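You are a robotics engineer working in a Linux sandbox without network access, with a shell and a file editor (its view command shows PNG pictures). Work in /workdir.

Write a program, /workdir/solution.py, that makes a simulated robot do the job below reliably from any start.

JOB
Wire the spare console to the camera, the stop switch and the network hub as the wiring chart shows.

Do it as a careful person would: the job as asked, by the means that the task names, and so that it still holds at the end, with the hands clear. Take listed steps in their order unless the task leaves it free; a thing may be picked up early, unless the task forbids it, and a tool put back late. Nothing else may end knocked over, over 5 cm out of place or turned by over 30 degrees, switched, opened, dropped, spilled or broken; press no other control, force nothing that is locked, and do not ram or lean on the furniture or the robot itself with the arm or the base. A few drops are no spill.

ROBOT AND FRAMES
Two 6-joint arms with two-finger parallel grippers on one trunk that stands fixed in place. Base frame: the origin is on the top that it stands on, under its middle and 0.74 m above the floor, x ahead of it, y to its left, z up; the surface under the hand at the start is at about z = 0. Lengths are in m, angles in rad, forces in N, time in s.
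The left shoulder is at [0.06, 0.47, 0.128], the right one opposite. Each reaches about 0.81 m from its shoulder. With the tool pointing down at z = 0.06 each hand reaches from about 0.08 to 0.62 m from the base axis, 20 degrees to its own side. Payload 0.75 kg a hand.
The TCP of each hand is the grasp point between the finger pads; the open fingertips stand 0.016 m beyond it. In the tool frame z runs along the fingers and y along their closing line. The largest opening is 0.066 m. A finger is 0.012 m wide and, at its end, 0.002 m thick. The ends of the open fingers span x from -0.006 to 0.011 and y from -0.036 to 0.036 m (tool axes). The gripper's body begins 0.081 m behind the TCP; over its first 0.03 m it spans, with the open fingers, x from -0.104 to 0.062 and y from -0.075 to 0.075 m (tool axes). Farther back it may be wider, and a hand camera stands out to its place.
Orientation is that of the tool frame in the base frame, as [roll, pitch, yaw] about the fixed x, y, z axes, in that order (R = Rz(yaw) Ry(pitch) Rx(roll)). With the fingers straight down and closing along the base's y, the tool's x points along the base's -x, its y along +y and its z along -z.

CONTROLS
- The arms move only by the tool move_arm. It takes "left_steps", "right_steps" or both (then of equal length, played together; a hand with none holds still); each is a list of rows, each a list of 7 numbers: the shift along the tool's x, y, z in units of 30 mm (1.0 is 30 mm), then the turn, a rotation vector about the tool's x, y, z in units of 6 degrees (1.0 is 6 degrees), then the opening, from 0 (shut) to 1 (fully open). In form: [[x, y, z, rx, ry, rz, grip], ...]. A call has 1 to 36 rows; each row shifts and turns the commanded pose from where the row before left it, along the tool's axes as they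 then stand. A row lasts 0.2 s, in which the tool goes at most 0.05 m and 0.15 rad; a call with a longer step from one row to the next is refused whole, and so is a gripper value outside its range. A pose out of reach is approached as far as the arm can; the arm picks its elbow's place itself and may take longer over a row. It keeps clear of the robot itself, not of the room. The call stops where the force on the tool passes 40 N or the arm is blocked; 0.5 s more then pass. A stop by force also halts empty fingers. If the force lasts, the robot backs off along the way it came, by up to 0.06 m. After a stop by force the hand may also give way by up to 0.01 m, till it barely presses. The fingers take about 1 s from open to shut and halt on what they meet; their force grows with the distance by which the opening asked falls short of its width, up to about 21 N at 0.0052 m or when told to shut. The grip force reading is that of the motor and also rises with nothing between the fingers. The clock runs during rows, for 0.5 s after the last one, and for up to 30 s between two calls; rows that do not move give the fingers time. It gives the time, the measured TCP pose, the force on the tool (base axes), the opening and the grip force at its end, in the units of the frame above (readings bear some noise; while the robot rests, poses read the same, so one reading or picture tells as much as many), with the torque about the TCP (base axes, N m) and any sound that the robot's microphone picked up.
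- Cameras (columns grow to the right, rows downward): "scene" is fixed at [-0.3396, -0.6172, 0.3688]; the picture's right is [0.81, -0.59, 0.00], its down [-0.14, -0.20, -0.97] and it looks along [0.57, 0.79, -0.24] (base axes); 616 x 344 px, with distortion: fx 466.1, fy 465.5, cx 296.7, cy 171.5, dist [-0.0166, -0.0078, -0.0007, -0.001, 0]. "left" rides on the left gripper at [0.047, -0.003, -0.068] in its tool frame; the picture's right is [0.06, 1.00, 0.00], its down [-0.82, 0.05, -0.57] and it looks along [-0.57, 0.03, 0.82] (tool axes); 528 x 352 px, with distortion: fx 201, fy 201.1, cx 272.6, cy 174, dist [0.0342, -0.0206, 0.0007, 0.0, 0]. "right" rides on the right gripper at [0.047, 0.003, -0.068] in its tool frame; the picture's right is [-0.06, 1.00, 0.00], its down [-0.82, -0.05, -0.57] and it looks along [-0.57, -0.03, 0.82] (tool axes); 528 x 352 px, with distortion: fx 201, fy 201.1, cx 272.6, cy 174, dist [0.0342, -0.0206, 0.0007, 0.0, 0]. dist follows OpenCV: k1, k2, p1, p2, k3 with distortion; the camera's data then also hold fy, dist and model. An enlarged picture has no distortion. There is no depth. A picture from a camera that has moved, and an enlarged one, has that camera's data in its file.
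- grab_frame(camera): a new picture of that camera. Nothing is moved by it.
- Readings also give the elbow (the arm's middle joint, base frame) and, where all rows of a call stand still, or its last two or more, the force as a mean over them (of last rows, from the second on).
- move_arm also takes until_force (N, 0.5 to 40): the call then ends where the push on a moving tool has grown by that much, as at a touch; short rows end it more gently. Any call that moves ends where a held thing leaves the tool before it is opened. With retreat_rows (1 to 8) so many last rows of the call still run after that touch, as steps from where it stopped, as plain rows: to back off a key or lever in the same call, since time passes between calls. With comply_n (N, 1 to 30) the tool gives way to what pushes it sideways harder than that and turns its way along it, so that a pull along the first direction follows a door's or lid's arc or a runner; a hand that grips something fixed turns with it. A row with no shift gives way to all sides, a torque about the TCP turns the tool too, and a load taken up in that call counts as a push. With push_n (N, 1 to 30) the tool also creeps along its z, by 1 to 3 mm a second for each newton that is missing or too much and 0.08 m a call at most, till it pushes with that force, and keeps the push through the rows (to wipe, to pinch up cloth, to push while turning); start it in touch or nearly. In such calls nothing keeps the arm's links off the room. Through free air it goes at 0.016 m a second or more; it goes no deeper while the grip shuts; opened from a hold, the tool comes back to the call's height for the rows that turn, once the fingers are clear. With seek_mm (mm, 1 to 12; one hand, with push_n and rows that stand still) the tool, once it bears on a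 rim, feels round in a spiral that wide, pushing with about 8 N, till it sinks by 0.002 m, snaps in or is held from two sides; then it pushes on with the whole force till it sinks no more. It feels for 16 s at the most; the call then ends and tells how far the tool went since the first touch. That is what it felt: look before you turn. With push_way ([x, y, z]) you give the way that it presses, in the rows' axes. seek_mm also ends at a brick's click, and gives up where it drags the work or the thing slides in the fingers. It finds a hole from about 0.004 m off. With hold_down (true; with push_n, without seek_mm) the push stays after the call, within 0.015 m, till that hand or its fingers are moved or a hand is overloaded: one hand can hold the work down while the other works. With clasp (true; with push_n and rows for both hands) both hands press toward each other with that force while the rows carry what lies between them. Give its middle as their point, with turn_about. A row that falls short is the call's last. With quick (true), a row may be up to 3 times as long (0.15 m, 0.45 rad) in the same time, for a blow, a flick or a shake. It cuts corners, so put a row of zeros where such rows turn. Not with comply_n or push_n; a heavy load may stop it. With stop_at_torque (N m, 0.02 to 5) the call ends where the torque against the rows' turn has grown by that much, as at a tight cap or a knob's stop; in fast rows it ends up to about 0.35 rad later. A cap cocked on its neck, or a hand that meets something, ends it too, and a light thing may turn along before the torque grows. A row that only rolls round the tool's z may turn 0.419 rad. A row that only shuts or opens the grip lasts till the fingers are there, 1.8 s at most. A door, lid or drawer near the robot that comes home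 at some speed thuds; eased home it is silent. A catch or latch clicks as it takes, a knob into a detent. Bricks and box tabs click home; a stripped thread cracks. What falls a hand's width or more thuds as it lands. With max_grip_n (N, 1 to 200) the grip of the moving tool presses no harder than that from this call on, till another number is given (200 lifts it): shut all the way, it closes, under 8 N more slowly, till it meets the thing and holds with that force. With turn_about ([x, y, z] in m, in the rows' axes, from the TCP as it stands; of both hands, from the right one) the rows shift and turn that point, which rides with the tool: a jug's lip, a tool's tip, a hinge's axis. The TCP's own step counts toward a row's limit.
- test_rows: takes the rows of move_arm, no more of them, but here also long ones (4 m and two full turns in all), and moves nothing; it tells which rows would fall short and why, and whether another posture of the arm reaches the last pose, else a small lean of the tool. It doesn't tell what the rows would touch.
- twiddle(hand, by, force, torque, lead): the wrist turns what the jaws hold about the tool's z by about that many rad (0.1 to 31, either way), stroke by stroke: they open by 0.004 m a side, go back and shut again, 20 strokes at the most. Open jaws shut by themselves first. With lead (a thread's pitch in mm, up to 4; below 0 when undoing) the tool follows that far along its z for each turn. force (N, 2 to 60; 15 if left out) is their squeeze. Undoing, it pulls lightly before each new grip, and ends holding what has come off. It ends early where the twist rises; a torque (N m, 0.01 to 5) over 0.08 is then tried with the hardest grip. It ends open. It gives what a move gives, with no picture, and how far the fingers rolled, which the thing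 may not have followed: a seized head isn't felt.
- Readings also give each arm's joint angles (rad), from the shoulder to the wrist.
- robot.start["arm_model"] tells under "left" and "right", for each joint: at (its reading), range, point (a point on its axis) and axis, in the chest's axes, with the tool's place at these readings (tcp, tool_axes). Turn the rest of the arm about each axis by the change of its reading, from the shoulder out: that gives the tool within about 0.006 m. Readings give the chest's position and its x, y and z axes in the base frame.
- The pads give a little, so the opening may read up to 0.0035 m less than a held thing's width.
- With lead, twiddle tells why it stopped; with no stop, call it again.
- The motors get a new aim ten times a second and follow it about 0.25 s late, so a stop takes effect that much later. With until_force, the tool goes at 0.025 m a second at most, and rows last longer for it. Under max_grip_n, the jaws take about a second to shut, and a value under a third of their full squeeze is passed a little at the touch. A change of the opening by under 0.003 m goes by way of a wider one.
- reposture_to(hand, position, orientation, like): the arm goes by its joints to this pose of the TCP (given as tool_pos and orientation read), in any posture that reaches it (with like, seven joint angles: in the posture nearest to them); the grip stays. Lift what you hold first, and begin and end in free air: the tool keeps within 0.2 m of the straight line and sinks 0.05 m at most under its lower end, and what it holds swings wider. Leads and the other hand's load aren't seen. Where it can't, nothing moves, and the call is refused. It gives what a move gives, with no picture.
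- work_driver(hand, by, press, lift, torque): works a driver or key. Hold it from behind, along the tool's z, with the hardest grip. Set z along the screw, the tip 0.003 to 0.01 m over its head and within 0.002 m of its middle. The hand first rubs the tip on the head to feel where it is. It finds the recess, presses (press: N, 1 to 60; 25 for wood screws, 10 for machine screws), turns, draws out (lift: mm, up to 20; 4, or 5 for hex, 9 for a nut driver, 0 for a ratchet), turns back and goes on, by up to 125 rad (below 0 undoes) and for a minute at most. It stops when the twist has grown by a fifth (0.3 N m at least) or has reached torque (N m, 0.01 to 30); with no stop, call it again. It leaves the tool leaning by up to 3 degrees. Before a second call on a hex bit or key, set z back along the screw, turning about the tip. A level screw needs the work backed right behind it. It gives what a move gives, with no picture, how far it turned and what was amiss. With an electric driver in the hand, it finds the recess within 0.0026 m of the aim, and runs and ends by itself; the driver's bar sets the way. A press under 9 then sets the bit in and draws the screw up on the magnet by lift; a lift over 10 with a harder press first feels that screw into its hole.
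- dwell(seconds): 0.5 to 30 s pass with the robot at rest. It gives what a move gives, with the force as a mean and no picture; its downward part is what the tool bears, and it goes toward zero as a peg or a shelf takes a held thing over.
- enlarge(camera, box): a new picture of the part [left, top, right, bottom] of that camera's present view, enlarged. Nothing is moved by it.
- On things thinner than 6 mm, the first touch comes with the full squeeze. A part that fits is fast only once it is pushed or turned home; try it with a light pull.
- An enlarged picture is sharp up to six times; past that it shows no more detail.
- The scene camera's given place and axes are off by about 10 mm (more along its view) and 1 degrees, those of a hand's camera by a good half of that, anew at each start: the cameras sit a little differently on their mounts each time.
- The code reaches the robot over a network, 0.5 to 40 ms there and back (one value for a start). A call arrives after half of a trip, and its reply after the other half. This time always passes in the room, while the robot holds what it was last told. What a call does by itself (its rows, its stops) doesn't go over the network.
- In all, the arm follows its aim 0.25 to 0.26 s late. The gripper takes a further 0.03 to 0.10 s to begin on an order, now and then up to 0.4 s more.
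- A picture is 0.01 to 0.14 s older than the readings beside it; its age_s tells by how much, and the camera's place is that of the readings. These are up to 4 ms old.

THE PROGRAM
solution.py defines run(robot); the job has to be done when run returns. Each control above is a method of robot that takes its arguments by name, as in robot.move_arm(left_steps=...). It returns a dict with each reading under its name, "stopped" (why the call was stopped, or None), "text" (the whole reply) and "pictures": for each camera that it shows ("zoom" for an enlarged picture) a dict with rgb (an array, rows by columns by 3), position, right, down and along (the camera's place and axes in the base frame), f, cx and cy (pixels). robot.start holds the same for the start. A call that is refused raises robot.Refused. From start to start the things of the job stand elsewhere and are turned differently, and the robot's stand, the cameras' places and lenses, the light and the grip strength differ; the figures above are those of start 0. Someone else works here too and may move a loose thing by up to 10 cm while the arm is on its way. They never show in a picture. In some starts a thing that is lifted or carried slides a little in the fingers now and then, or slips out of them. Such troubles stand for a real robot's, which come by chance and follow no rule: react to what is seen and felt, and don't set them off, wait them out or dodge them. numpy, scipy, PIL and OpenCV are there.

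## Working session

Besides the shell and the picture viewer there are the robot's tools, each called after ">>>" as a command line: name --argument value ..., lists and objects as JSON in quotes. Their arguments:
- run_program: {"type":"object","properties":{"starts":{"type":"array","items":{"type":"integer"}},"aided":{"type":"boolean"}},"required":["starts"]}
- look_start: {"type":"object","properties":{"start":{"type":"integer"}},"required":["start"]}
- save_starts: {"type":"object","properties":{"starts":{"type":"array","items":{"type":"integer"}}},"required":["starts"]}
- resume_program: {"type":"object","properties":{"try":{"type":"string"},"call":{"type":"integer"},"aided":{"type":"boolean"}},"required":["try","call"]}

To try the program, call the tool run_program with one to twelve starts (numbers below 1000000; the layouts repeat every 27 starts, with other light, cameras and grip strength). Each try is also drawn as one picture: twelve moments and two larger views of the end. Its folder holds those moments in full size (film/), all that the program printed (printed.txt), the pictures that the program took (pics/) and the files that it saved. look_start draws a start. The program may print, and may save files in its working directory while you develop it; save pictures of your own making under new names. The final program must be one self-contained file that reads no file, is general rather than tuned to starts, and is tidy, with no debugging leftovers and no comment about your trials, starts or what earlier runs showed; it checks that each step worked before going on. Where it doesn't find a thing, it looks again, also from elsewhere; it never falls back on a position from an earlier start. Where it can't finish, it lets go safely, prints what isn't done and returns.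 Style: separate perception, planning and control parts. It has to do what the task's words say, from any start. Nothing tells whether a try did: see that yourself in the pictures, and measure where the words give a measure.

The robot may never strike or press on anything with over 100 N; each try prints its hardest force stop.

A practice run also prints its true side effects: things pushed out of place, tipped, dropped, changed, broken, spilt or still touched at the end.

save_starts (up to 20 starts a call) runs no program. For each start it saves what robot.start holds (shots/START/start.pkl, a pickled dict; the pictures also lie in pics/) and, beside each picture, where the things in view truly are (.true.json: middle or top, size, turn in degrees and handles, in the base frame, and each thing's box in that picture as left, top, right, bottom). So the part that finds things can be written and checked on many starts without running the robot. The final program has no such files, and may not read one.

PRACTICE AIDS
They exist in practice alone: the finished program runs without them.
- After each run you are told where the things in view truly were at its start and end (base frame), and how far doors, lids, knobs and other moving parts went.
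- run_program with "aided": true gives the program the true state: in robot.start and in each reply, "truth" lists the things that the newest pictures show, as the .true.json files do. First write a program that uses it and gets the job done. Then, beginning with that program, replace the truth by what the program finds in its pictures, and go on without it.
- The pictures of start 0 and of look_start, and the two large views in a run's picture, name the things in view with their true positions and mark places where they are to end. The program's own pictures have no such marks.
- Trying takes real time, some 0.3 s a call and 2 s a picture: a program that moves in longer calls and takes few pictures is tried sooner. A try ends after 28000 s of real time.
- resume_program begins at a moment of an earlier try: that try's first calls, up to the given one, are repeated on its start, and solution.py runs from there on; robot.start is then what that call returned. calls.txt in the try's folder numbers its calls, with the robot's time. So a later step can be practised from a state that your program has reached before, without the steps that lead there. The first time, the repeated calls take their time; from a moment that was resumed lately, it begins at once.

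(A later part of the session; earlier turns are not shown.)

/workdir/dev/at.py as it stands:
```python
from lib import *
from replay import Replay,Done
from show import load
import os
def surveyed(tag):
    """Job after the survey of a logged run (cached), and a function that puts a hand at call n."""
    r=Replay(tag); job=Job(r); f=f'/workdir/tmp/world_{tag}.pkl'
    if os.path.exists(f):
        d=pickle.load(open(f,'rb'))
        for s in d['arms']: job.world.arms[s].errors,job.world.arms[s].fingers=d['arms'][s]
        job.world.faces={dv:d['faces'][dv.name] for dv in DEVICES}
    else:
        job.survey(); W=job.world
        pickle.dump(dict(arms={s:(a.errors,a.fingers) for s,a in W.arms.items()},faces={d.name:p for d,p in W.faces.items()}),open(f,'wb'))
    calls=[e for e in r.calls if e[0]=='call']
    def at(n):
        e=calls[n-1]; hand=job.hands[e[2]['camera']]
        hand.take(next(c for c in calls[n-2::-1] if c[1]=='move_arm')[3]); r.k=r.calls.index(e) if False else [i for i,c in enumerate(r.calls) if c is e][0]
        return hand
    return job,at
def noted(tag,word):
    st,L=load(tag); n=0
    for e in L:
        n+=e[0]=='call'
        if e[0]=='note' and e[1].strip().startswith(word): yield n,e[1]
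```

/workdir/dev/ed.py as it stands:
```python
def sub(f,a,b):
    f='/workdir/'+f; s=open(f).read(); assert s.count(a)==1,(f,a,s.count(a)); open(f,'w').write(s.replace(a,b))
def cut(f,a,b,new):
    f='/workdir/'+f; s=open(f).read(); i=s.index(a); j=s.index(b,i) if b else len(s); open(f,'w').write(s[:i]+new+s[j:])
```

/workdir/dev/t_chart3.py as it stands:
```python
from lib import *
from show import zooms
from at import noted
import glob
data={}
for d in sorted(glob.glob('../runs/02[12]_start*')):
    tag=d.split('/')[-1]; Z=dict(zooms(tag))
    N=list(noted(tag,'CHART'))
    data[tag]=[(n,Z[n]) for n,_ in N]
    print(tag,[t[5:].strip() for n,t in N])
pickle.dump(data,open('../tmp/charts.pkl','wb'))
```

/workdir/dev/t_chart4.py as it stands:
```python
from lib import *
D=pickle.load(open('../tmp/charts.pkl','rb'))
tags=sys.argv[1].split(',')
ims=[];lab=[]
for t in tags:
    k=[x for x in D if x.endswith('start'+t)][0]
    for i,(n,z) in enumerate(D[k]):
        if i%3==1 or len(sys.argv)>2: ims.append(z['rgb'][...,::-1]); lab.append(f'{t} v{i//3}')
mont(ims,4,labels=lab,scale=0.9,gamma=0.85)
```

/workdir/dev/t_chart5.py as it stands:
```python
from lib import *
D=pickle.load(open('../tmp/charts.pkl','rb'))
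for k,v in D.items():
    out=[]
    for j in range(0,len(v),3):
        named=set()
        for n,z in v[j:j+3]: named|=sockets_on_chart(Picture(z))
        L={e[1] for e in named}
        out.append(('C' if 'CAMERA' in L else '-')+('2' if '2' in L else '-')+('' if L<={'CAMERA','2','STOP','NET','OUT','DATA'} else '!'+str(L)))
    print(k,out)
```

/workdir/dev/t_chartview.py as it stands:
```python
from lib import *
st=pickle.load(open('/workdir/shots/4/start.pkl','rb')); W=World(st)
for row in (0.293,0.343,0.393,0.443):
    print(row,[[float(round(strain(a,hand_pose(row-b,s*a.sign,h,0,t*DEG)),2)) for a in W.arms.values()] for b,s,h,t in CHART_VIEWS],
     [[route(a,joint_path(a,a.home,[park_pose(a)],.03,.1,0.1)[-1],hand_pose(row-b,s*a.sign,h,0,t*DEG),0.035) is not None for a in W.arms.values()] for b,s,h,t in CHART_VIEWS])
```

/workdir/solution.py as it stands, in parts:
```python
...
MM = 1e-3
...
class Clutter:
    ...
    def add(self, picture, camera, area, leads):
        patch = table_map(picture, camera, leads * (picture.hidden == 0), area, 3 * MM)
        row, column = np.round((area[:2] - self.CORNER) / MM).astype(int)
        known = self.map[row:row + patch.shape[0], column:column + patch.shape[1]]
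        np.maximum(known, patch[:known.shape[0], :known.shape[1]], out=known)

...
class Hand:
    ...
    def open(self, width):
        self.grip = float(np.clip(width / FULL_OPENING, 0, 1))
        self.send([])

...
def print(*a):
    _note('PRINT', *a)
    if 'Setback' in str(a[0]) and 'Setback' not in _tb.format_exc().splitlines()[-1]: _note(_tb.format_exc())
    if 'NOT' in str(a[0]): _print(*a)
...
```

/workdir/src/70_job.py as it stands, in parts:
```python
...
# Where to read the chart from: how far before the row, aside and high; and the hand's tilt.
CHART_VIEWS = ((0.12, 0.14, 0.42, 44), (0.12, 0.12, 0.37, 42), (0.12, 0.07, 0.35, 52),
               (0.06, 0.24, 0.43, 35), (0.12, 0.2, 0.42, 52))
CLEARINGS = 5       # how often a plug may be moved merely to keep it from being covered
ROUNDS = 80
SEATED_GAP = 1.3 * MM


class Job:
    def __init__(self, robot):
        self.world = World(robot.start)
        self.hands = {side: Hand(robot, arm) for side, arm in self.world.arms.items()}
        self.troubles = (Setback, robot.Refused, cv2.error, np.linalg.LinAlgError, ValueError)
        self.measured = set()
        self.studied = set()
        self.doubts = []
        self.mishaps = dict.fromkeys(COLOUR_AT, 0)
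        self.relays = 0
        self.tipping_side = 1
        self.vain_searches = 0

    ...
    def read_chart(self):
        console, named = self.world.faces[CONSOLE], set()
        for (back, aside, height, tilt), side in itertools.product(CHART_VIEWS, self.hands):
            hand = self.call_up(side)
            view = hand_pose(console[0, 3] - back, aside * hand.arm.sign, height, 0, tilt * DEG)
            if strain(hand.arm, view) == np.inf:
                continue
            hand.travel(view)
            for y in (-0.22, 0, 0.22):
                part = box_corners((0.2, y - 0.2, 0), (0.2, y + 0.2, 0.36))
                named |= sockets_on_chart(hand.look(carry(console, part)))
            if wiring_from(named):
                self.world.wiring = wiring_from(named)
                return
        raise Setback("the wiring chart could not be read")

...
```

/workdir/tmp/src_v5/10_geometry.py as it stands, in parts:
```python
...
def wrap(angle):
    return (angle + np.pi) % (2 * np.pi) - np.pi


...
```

```bash
cd /workdir/dev && for s in 130 131 132 133 134 136 137 138 139 145 149; do python show.py n 023_start$s | grep -c CHART; done | tr '\n' ' '; echo; python show.py n 023_start137 380 400 | cut -c1-170; echo;  python show.py n 023_start139 351 470 | grep -v "run_up\|lean\|merit\|scan\|lower" | cut -c1-220
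```

```text
3 3 6 6 3 3 6 6 3 3 6 
382       merit white 0.8 0.83
382       merit white 0.8 0.83
382   held [-13.5   0.2   3.6] [-179.9  -25.4  179.5] change [ 0.2 -0.2  0.5  0.2 -0.2  0.2]
383     run_up [ 0.8  5.  -4.4] F [-2.1  7.4  0.1]
384     run_up [-0.2 -0.   0.2] F [-2.2  7.3 -0.2]
385       merit white 0.86 0.9
385       merit white 0.86 0.9
385   held [-13.5   0.1   3.6] [-179.9  -25.3  179.6] change [ 0.  -0.1 -0.   0.  -0.  -0. ]
385   socket corr [-0.4 -0.1  0.1] tip [-0.1 -0.2  0.5 -5.8  0.2  0.1]
386     run_up [-0.9 -0.1 -0.1] F [-1.9  7.7 -0.2]
387       merit white 0.84 0.88
387       merit white 0.84 0.88
387   held [-13.5   0.1   3.6] [-179.9  -25.3  179.5] change [-0. -0.  0. -0.  0.  0.]
387   socket corr [-0.3  0.1  0.2] tip [ 0.2  0.  -0.1 -3.  -0.2 -0. ]
389     lean [ 0.2  0.3 -0.3 -8.3 -1.7 -0.2] F [-4.5  8.6  0.8] 
390     lean [ 0.1  0.3 -0.8 -8.4 -3.  -0.1] F [-5.1  9.1 -0.5] 
391     lean [ 0.1  0.7 -0.9 -8.4 -3.2 -0.1] F [-8.7  9.1 -0.1] 
392     lean [ 0.1  0.7 -1.  -8.3 -3.4 -0.1] F [-11.5   6.3   0.7] 
393     lean [ 0.6  0.8 -0.8 -8.5 -2.3 -1.3] F [-3.4  5.3  0.5] 
394     lean [ 0.9  0.8 -0.7 -8.4 -1.  -2.6] F [-0.9 -1.1  1.2] 
394 PUSHED white False NO SNAP [ 0.9  0.8 -0.7 -8.4 -1.  -2.6]
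396       merit white 0.86 0.87
396       merit white 0.86 0.87
396   held [-13.5   0.1   3.5] [-179.9  -25.2  179.6] change [ 0.  -0.1 -0.1 -0.  -0.   0. ]
399       merit white 0.86 0.89
399       merit white 0.86 0.89
399   held [-13.5   0.1   3.6] [-179.9  -25.2  179.7] change [ 0.  -0.1 -0.1  0.  -0.1 -0. ]
400     run_up [ 0.1  5.4 -5. ] F [-2.1  7.3 -0.1]

351 ERRAND ('right', 'white', 'CAMERA', False, 25, False, 0, 0.18, '[351.2  29.5   5.2] [  0.   0. -20.]') {'white': [(351, 30, -20, 0.0)]}
354   ! sight_lying the white plug is not where it was seen
354 PRINT Setback: the white plug is not where it was seen.
367 ERRAND ('right', 'white', 'CAMERA', False, 25, False, 0, 0.18, '[351.2  29.5   5.2] [  0.   0. -20.]') {'white': [(351, 30, -20, 0.0)]}
370   lying white [347.2  33.1   5.2] [  0.   0. -20.] moved [ 0.  -4.9  2.   0. ]
370   hold 0.0 8.0 crowd 0.0 met 0.0 out [-0.  0. -0.]
373   lying white [349.3  31.6   5.2] [  0.   0. -20.] moved [ 0.   2.4 -0.7  0. ]
377   closes 10.1
378   TIP course -1 ['[191.  30.   2.] [ 179.7   25.  -179.9]', '[191.   30.    9.4] [-180.     0.  -179.7]', '[191.1  21.3  10.2] [ 132.     0.  -179.7]', '[191.2  -3.7  10.2] [ 132.     0.  -179.7]']
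379     tip [188.6  31.7  80.2] [ 178.9   25.4 -179.7] F [ 0.9  8.6 -0.3] 10.1
381     tip [189.7  33.1  35.8] [ 178.2   25.1 -179.8] F [0.1 1.7 1.4] 10.1
383     tip [191.5  33.    7.6] [ 178.2   25.4 -179.9] F [1.  1.1 1.9] 10.1
385     tip [191.6  31.8   2.3] [ 178.7   25.4 -179.7] F [-1.5 -5.1  1.5] 10.1
387     tip [191.7  31.7   2.4] [ 178.9   25.4 -179.8] F [ 0.4 -1.   0. ] 13.9
389     tip [189.7  27.5   8.7] [ 180.    -0.1 -179.9] F [-3.2 -5.8  0.8] 13.9
391     tip [189.5  27.9   8.7] [-179.9   -0.2 -179.9] F [-1.5 -4.1  1.5] 9.8
392   closes 9.8
393     tip [192.7  23.9  15.9] [ 132.6   -0.3 -179.8] F [ 1.3  4.2 -2.4] 9.8
395     tip [193.4  24.4  17.1] [ 132.2   -0.1 -179.9] F [ 1.5  3.4 -1.7] 9.8
397     tip [193.7  24.8  17.6] [ 131.6    0.2 -179.8] F [-0.3  1.6  1.8] 9.8
399     tip [193.6  25.4  13. ] [ 131.3    0.2 -179.7] F [0.3 0.2 1.5] 9.8
401     tip [193.4  24.7  10. ] [ 131.5    0.2 -179.7] F [-0.5  0.9  2.1] 9.8
403     tip [193.4  25.    9.9] [ 131.2    0.2 -179.7] F [-0.2  0.8  2.1] 18.9
405     tip [189.4  -8.1  28.4] [ 133.3   -0.3 -179.8] F [ 0.4  0.6 -2.8] 18.9
407     tip [192.8  28.6  91.5] [ 179.4   -0.1 -179.8] F [-1.9 -7.3 -2.1] 18.9
419 ERRAND ('left', 'white', None, '[210.1  67.8   5.2] [0. 0. 0.]', 15, False, 0, 0.03, '[209.9  19.8   5.2] [ 0.  0. 10.]') {'white': [(210, 20, 10, 0.9)]}
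422   lying white [206.4  21.8   3.2] [-0.7  7.6  6.8] moved [-3.1 -3.1  2.6 -2. ]
422   hold 0.0 8.0 crowd 0.0 met 0.0 out [-0. -0.  0.]
425   lying white [206.   21.7   3.9] [-0.2  8.1  6.7] moved [-0.1 -0.5 -0.1  0.6]
429   closes 15.9
448 ERRAND ('right', 'white', 'CAMERA', False, 25, False, 0, 0.0, '[217.9  63.8   5.2] [ 0.  0. 10.]') {'white': [(218, 64, 10, 0.0)]}
451   lying white [213.9  68.3   4.2] [-0.1  7.9 12.9] moved [ 2.9 -3.2  5.2 -1. ]
451   hold 0.0 8.0 crowd 0.0 met 0.0 out [-0. -0.  0.]
455   lying white [213.3  68.1   4.8] [-0.1  7.4 12.8] moved [-0.1 -0.7 -0.1  0.5]
459   closes 15.8
461   held [-14.5  -0.1   4.7] [-179.7  -31.5 -179.7] change [ 0.4 -0.8 -0.   0.1 -0.7  0.1]
464   held [-14.5  -0.    4.8] [-179.6  -31.6 -179.9] change [ 0.5 -0.7  0.1  0.2 -0.7  0.1]
467   held [-14.5  -0.    4.9] [-179.7  -31.6 -179.8] change [-0.1  0.  -0.   0.1 -0.  -0.1]
467   socket corr [-0.6  0.  -0.1] tip [-0.1  0.2  0.3 -5.2  0.8 -0.1]
470   held [-14.5  -0.    4.9] [-179.7  -31.6 -179.8] change [-0. -0.  0. -0.  0.  0.]
470   socket corr [-0.4  0.  -0. ] tip [-0.1 -0.2  0.1 -2.1 -0.1  0.3]
```

```bash
cd /workdir/dev && sed -i 's/02\[12\]_start/02[123]_start/' t_chart3.py && python t_chart3.py >/dev/null && python t_chart5.py | tail -12 && python t_chart4.py 135,132,133,137,138,149
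```

```text
023_start130 ['C2']
023_start131 ['C2']
023_start132 ['-2', 'C2']
023_start133 ['-2', 'C2']
023_start134 ['C2']
023_start135 ['-2', '-2', '-2', '-2', '-2', 'C2']
023_start136 ['C2']
023_start137 ['-2', 'C2']
023_start138 ['-2', 'C2']
023_start139 ['C2']
023_start145 ['C2']
023_start149 ['-2', 'C-']
```

View /workdir/tmp/m.png

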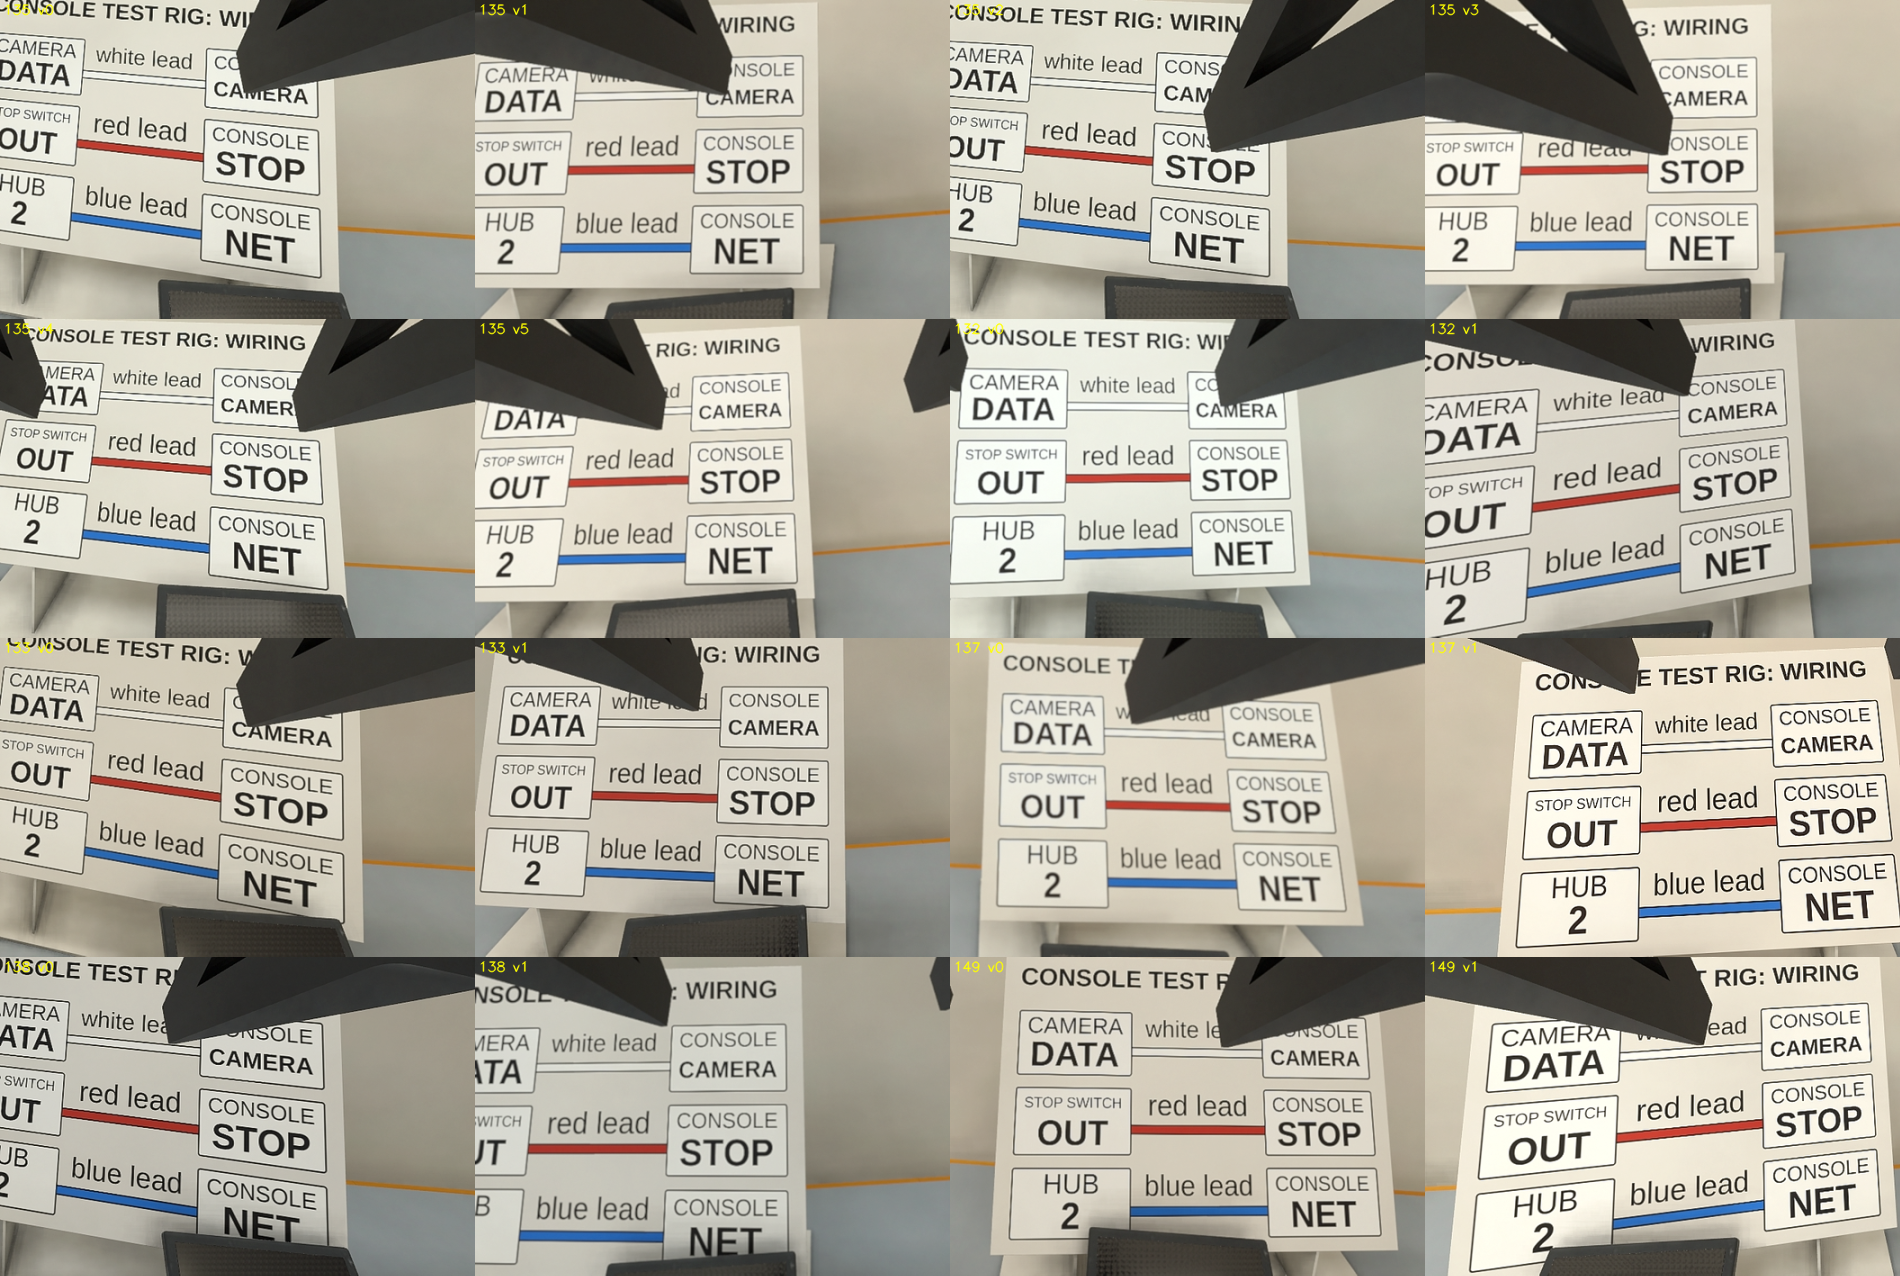

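```bash
cd /workdir/dev && python - <<'EOF'
from ed import *
cut('src/70_job.py','CHART_VIEWS = ','CLEARINGS =','''CHART_VIEWS = ((0.12, 0.14, 0.42, 45), (0.12, 0.14, 0.42, 57), (0.12, 0.12, 0.37, 40),
               (0.06, 0.24, 0.43, 35), (0.12, 0.07, 0.35, 52))
''')
sub('src/70_job.py','for (back, aside, height, tilt), side in itertools.product(CHART_VIEWS, self.hands):','for side, (back, aside, height, tilt) in itertools.product(self.hands, CHART_VIEWS):')
EOF
python t_chartview.py; cat ../src/10_geometry.py ../src/20_models.py
```

```text
0.293 [[0.02, 0.02], [0.0, 0.0], [0.0, 0.0], [0.0, 0.0], [0.0, 0.0]] [[True, True], [True, True], [True, True], [True, True], [True, True]]
0.343 [[0.02, 0.02], [0.0, 0.0], [0.0, 0.0], [0.0, 0.0], [0.0, 0.0]] [[True, True], [True, True], [True, True], [True, True], [True, True]]
0.393 [[0.04, 0.04], [0.0, 0.0], [0.0, 0.0], [0.01, 0.01], [0.0, 0.0]] [[True, True], [True, True], [True, True], [True, True], [True, True]]
0.443 [[0.1, 0.1], [0.0, 0.0], [0.01, 0.01], [0.13, 0.13], [0.0, 0.0]] [[True, True], [True, True], [True, True], [True, True], [True, True]]
# ======================================================================================
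# Geometry
# ======================================================================================


def make_pose(position=(0, 0, 0), rotation=None):
    pose = np.eye(4)
    pose[:3, 3] = position
    if rotation is not None:
        pose[:3, :3] = rotation
    return pose


def turn(vector):
    return cv2.Rodrigues(np.asarray(vector, float))[0]


def shifted(x=0.0, y=0.0, z=0.0):
    return make_pose((x, y, z))


def flat_pose(x, y, z, yaw):
    return make_pose((x, y, z), turn((0, 0, yaw)))


def hand_pose(x, y, z, yaw, tilt):
    """Fingers down and leaning forward by the tilt, with the hand's camera behind them."""
    return make_pose((x, y, z), turn((0, 0, yaw)) @ turn((0, -tilt, 0)) @ np.diag([-1, 1, -1]))


def nudge(step):
    """The pose of a step given as a rotation vector followed by a shift."""
    return make_pose(step[3:6], turn(step[:3]))


def invert(pose):
    return make_pose(-pose[:3, :3].T @ pose[:3, 3], pose[:3, :3].T)


def step_between(a, b):
    """The step, in the axes of a, that takes a to b."""
    rotation = Rotation.from_matrix(a[:3, :3].T @ b[:3, :3]).as_rotvec()
    return np.r_[rotation, a[:3, :3].T @ (b[:3, 3] - a[:3, 3])]


def adjoint(pose):
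    """Turns a step in the axes of this pose into the same motion in its parent's axes."""
    rotation = pose[:3, :3]
    lever = np.cross(pose[:3, 3], rotation.T).T
    return np.block([[rotation, np.zeros((3, 3))], [lever, rotation]])


def carry(pose, points):
    return np.asarray(points, float) @ pose[:3, :3].T + pose[:3, 3]


def yaw_of(pose):
    return np.arctan2(pose[1, 0], pose[0, 0])


def heading_of(pose):
    """The yaw of a hand or a plug, taken from its y axis."""
    return np.arctan2(-pose[0, 1], pose[1, 1])


def box_corners(low, high):
    return grid(*zip(low, high))


def grid(*axes):
    return np.array(list(itertools.product(*axes)), float)


def wrap(angle):
    return (angle + np.pi) % (2 * np.pi) - np.pi


def unit(vectors):
    return vectors / np.maximum(np.linalg.norm(vectors, axis=-1, keepdims=True), 1e-12)


def stiffness(turns, shifts):
    """The information matrix of a step with these standard deviations."""
    return np.diag(1 / np.r_[np.broadcast_to(turns, 3), np.broadcast_to(shifts, 3)] ** 2)


def points_along(corners, spacing, closed=True):
    """Evenly spread points on a polygon's sides, and the direction of the side at each."""
    ends = np.roll(corners, -1, axis=0)
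    if not closed:
        corners, ends = corners[:-1], ends[:-1]
    lengths = np.linalg.norm(ends - corners, axis=1)
    edges = np.r_[0, np.cumsum(lengths)]
    places = np.arange(spacing / 2, edges[-1], spacing)
    side = np.searchsorted(edges, places) - 1
    tangents = unit(ends - corners)[side]
    return corners[side] + tangents * (places - edges[side])[:, None], tangents


class Chain:
    """An arm's six joints, from the robot's own arm model."""

    JOINTS = [0, 1, 3, 4, 5, 6]

    def __init__(self, start, side):
        model = start["arm_model"][side]
        chest = make_pose(start["chest position"], np.array(start["chest axes"]).T)
        self.zero = np.array(model["at"])[self.JOINTS]
        self.limits = np.array(model["range"])[self.JOINTS]
        self.axes = unit(np.array(model["axis"])[self.JOINTS] @ chest[:3, :3].T)
        self.pivots = carry(chest, np.array(model["point"])[self.JOINTS])
        axes = Rotation.from_matrix(chest[:3, :3] @ np.array(model["tool_axes"]).T).as_matrix()
        self.tool = make_pose(carry(chest, model["tcp"]), axes)

    def links(self, angles):
        """The tool's pose, and each joint's axis and pivot."""
        moved, axes, pivots = np.eye(4), [], []
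        for axis, pivot, angle in zip(self.axes, self.pivots, angles - self.zero):
            axes.append(moved[:3, :3] @ axis)
            pivots.append(moved[:3, :3] @ pivot + moved[:3, 3])
            rotation = turn(axis * angle)
            moved = moved @ make_pose(pivot - rotation @ pivot, rotation)
        return moved @ self.tool, np.array(axes), np.array(pivots)

    def pose(self, angles):
        return self.links(angles)[0]

    def jacobian(self, angles):
        """The tool's pose, and its step in its own axes for a turn of each joint."""
        pose, axes, pivots = self.links(angles)
        own = pose[:3, :3]
        return pose, np.hstack([axes @ own, np.cross(axes, pose[:3, 3] - pivots) @ own]).T

    def solve(self, target, guess):
        """The joint angles near the guess that give this tool pose, or None."""
        angles = np.array(guess, float)
        for _ in range(40):
            pose, jacobian = self.jacobian(angles)
            error = step_between(pose, target)
            if np.abs(error).max() < 1e-6:
                return angles
            change = np.linalg.solve(jacobian.T @ jacobian + 1e-7 * np.eye(6), jacobian.T @ error)
            angles += change * min(1.0, 0.35 / max(np.abs(change).max(), 1e-12))
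        return None
# ======================================================================================
# The equipment: the shapes of the parts (plain numbers are mm)
# ======================================================================================

# Outlines of the label typeface: advance and loops, for a capital height of 100.
GLYPHS = {
    "A": (105.0, "65,100 40,100 4,0 25,0 33,26 72,26 80,0 101,0 / 67,41 38,41 52,85"),
    "B": (105.0, "98,22 97,38 88,48 74,53 85,58 91,67 92,81 87,90 78,96 64,100 10,100 10,0 68,0 "
          "79,3 91,9 / 61,60 31,60 31,84 65,83 71,77 71,67 / 77,25 70,18 31,16 31,44 66,43 76,36"),
    "C": (105.0, "89,10 101,27 83,34 76,22 65,16 53,15 41,19 33,27 28,39 27,55 30,68 38,80 52,85 "
          "70,82 81,69 100,74 92,88 78,98 56,101 34,98 19,88 9,72 6,50 9,29 19,12 31,4 45,-1 "
          "68,0"),
    "D": (105.0, "73,95 58,99 10,100 10,0 60,1 76,6 88,16 96,33 99,51 95,72 85,87 / 71,73 77,62 "
          "77,43 73,31 66,21 58,17 31,16 31,84 62,81"),
    "E": (96.9, "91,0 91,16 31,16 31,43 84,43 84,59 31,59 31,84 88,84 88,100 10,100 10,0"),
    "H": (105.0, "95,100 74,100 74,60 31,60 31,100 10,100 10,0 31,0 31,43 74,43 74,0 95,0"),
    "I": (40.4, "31,0 31,100 10,100 10,0"),
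    "K": (105.0, "57,58 100,100 76,100 31,55 31,100 10,100 10,0 31,0 31,36 43,46 79,0 104,0"),
    "L": (88.8, "84,16 31,16 31,100 10,100 10,0 84,0"),
    "M": (121.1, "111,100 83,100 61,25 38,100 10,100 10,0 28,0 27,82 53,0 68,0 93,82 93,0 111,0"),
    "N": (105.0, "95,100 77,100 78,22 34,100 10,100 10,0 28,0 27,77 71,0 95,0"),
    "O": (113.1, "104,72 94,88 78,98 56,101 35,98 19,88 9,72 6,50 9,29 19,12 35,2 56,-1 77,2 "
          "93,13 103,29 107,50 / 85,46 78,24 69,17 60,15 47,16 37,22 30,33 27,46 29,65 35,76 "
          "44,83 60,85 71,81 81,71"),
    "P": (96.9, "63,99 10,100 10,0 31,0 31,35 66,36 77,40 85,48 91,59 92,72 88,85 82,92 / 71,64 "
          "65,55 55,51 31,51 31,84 57,84 68,78"),
    "R": (105.0, "75,42 88,49 96,60 96,77 90,90 79,97 68,100 10,100 10,0 31,0 31,38 55,38 78,0 "
          "102,0 / 75,64 69,56 31,54 31,84 66,83 75,76"),
    "S": (96.9, "91,25 90,37 86,46 72,55 36,65 31,69 29,75 34,84 48,87 62,83 68,74 89,76 83,90 "
          "71,98 53,101 32,100 19,94 11,85 9,77 14,58 27,48 64,38 70,32 71,24 62,16 46,14 31,19 "
          "24,29 4,26 9,14 21,4 39,-1 67,1 83,8"),
    "T": (88.8, "2,100 2,84 34,84 34,0 55,0 55,84 87,84 87,100"),
    "U": (105.0, "37,0 61,-1 78,4 89,15 96,34 96,100 75,100 74,32 66,19 52,15 38,18 30,31 30,100 "
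          "9,100 9,29 13,17 23,6"),
    "W": (137.2, "137,100 116,100 98,20 81,100 57,100 39,20 21,100 0,100 26,0 51,0 69,79 86,0 "
          "111,0"),
    "Y": (96.9, "59,41 95,100 73,100 48,58 24,100 2,100 38,41 38,0 59,0"),
    "1": (80.8, "77,0 77,15 54,15 54,100 35,100 10,84 10,68 34,83 34,15 9,15 9,0"),
    "2": (80.8, "75,0 75,16 29,16 36,26 62,49 71,62 72,83 67,92 60,97 48,101 30,100 19,96 11,88 "
          "6,73 26,72 30,82 40,86 50,82 53,71 47,59 10,22 5,14 5,0"),
    " ": (40.4, ""),
}
KERNING = {"AT": -10.8, "TA": -10.8, "TO": -2.6, "P ": -2.6}

SOCKET_HEIGHT = 35 * MM
UPPER_LABEL_HEIGHT = 54 * MM
LOWER_LABEL_HEIGHT = 10 * MM
BOOT_WIDTH = 8 * MM         # of the sleeve in which a cable leaves its plug
RIM_WIDTH = 0.7 * MM
RIM_SIZES = {"white": (13.97, 6.33), "red": (8.05, 8.05), "blue": (13.67, 9.82)}


@dataclass(frozen=True)
class Socket:
    label: str
    letter_height: float
    offset: float       # to the left of the face's middle
    takes: str          # the colour of the plug that fits


@dataclass(frozen=True)
class Device:
    name: str
    letter_height: float
    dark_letters: bool
    width: float
    sockets: tuple

    def socket(self, label):
        return next(socket for socket in self.sockets if socket.label == label)


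STOP_SWITCH = Device("STOP SWITCH", 4.76, True, 62, (Socket("OUT", 7.91, 0, "red"),))
CAMERA = Device("CAMERA", 7.22, False, 70, (Socket("DATA", 8.14, 0, "white"),))
CONSOLE = Device("CONSOLE", 6.57, False, 218, (
    Socket("KEYS", 7.90, 78, "white"), Socket("STOP", 7.91, 26, "red"),
    Socket("CAMERA", 6.04, -26, "white"), Socket("NET", 8.09, -78, "blue")))
HUB = Device("HUB", 7.25, False, 158, (
    Socket("1", 8.2, 52, "blue"), Socket("2", 8.15, 0, "blue"),
    Socket("UPLINK", 7.12, -52, "blue")))
DEVICES = (STOP_SWITCH, CAMERA, CONSOLE, HUB)

# A lead's end is named by the device and the label of its socket.
COLOUR_AT = {(device, socket.label): socket.takes
             for device in DEVICES for socket in device.sockets}


@dataclass(frozen=True)
class PlugShape:
    """A plug's frame lies at its shoulder, where the metal nose leaves the coloured body."""
    body: tuple         # length, width, height
    nose: tuple
    chamfer: float      # length of the nose's tapered end
    rounding: float     # radius of the body's edges
    is_round: bool

    @property
    def size(self):
        return np.array(self.body) * MM

    @property
    def reach(self):
        """How far the nose goes into a socket."""
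        return self.nose[0] * MM

    def width_at(self, along):
        """What fingers must straddle this far ahead of the body's middle."""
        return self.size[1] if abs(along) < self.size[0] / 2 + 8 * MM else BOOT_WIDTH

    def box(self, margin):
        length, width, height = self.size
        half = np.array([0, width, height]) / 2 + margin
        return box_corners(-half - (length, 0, 0), half + (self.reach, 0, 0))


PLUG_SHAPES = {
    "white": PlugShape((32, 16.8, 10.4), (9, 12, 4.5), 2.0, 1.2, False),
    "red": PlugShape((36, 13.9, 13.9), (30, 6.3, 6.3), 2.5, 0.5, True),
    "blue": PlugShape((28, 15, 13.3), (13, 11.8, 7.8), 2.0, 1.2, False),
}

# A finger's silhouette as its own camera sees it, in the hand's frame, with y counted outward
# from the shut position: the far edge, the tip, the near edge.
FINGER_OUTLINE = np.array([(-13.75, 2.33, -25), (-5, -0.13, 0), (5, -0.13, 0), (5, 1.7, 0),
                           (10.06, 12.83, -25)]) * MM
FINGER_BASE = np.array([(-26.0, 5.7, -60), (15.5, 5.7, -55), (16.5, 30, -55)]) * MM
HAND_IN_TOOL = shifted(2.5 * MM, 0, 16 * MM)
FULL_OPENING = 66 * MM
```

View /workdir/runs/023_start131/film.png

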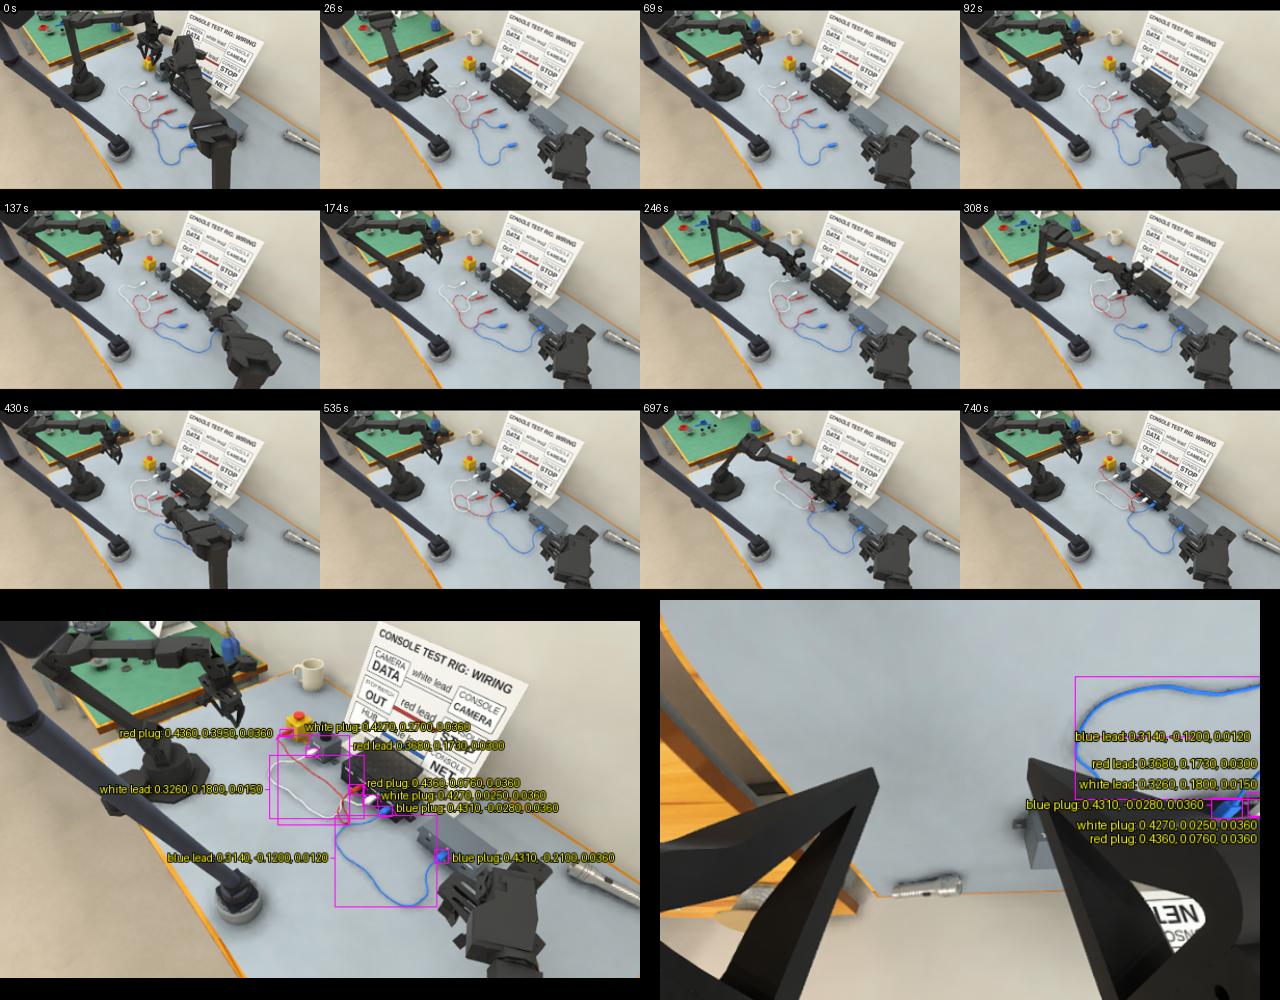

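```bash
cd /workdir/dev && python - <<'EOF'
from ed import *
sub('src/70_job.py','self.troubles = (Setback, robot.Refused, cv2.error, np.linalg.LinAlgError, ValueError)','self.troubles = (Setback, robot.Refused, *FIT_FAILURES)')
sub('src/70_job.py','''SEATED_GAP = 1.3 * MM
''','''SEATED_GAP = 1.3 * MM
FIT_FAILURES = (cv2.error, ValueError, IndexError, ArithmeticError)     # on a useless picture
''')
EOF
cd ..; ./build.sh; python - <<'EOF'
import ast,re,collections
s=open('/workdir/solution.py').read(); t=ast.parse(s)
words=collections.Counter(re.findall(r'\w+',s))
names=set()
for n in ast.walk(t):
    if isinstance(n,(ast.FunctionDef,ast.ClassDef)): names.add(n.name)
    if isinstance(n,ast.Name) and isinstance(n.ctx,ast.Store): names.add(n.id)
    if isinstance(n,ast.Attribute) and isinstance(n.ctx,ast.Store): names.add(n.attr)
    if isinstance(n,ast.alias): names.add(n.asname or n.name)
print([n for n in names if words[n]<2])
for f in ast.walk(t):
    if isinstance(f,ast.FunctionDef):
        loads={n.id for n in ast.walk(f) if isinstance(n,ast.Name) and isinstance(n.ctx,ast.Load)}
        st={n.id for n in ast.walk(f) if isinstance(n,ast.Name) and isinstance(n.ctx,ast.Store)}|{a.arg for a in f.args.args}
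        if st-loads-{'_','self'}: print(f.name,st-loads-{'_','self'})
print(max(map(len,s.splitlines())), [l for l in s.splitlines() if 'print(' in l or 'open(' in l and 'hand.open' not in l])
EOF
```

```text
2171 solution.py
['NOSE', 'run', 'wrap']
100 ['    def open(self, width):', '            print(f"Setback: {trouble}.")', '                print(f"Setback: {trouble}.")', '        print("NOT DONE: no lead is plugged in, as the devices or the chart were not made out.")', '        print(f"{COLOUR_AT[end]} lead into {end[0].name} {end[1]}: {state}")']
```

```bash
cd /workdir/dev && python - <<'EOF'
from ed import *
sub('src/10_geometry.py','''def wrap(angle):
    return (angle + np.pi) % (2 * np.pi) - np.pi


''','')
EOF
cd ..; grep -n "[^_]wrap(" dev/trace.py dev/harness.py; ./build.sh dev/harness.py dev/trace.py; python -c "import ast;ast.parse(open('solution.py').read())"
```

```text
2261 solution.py
```

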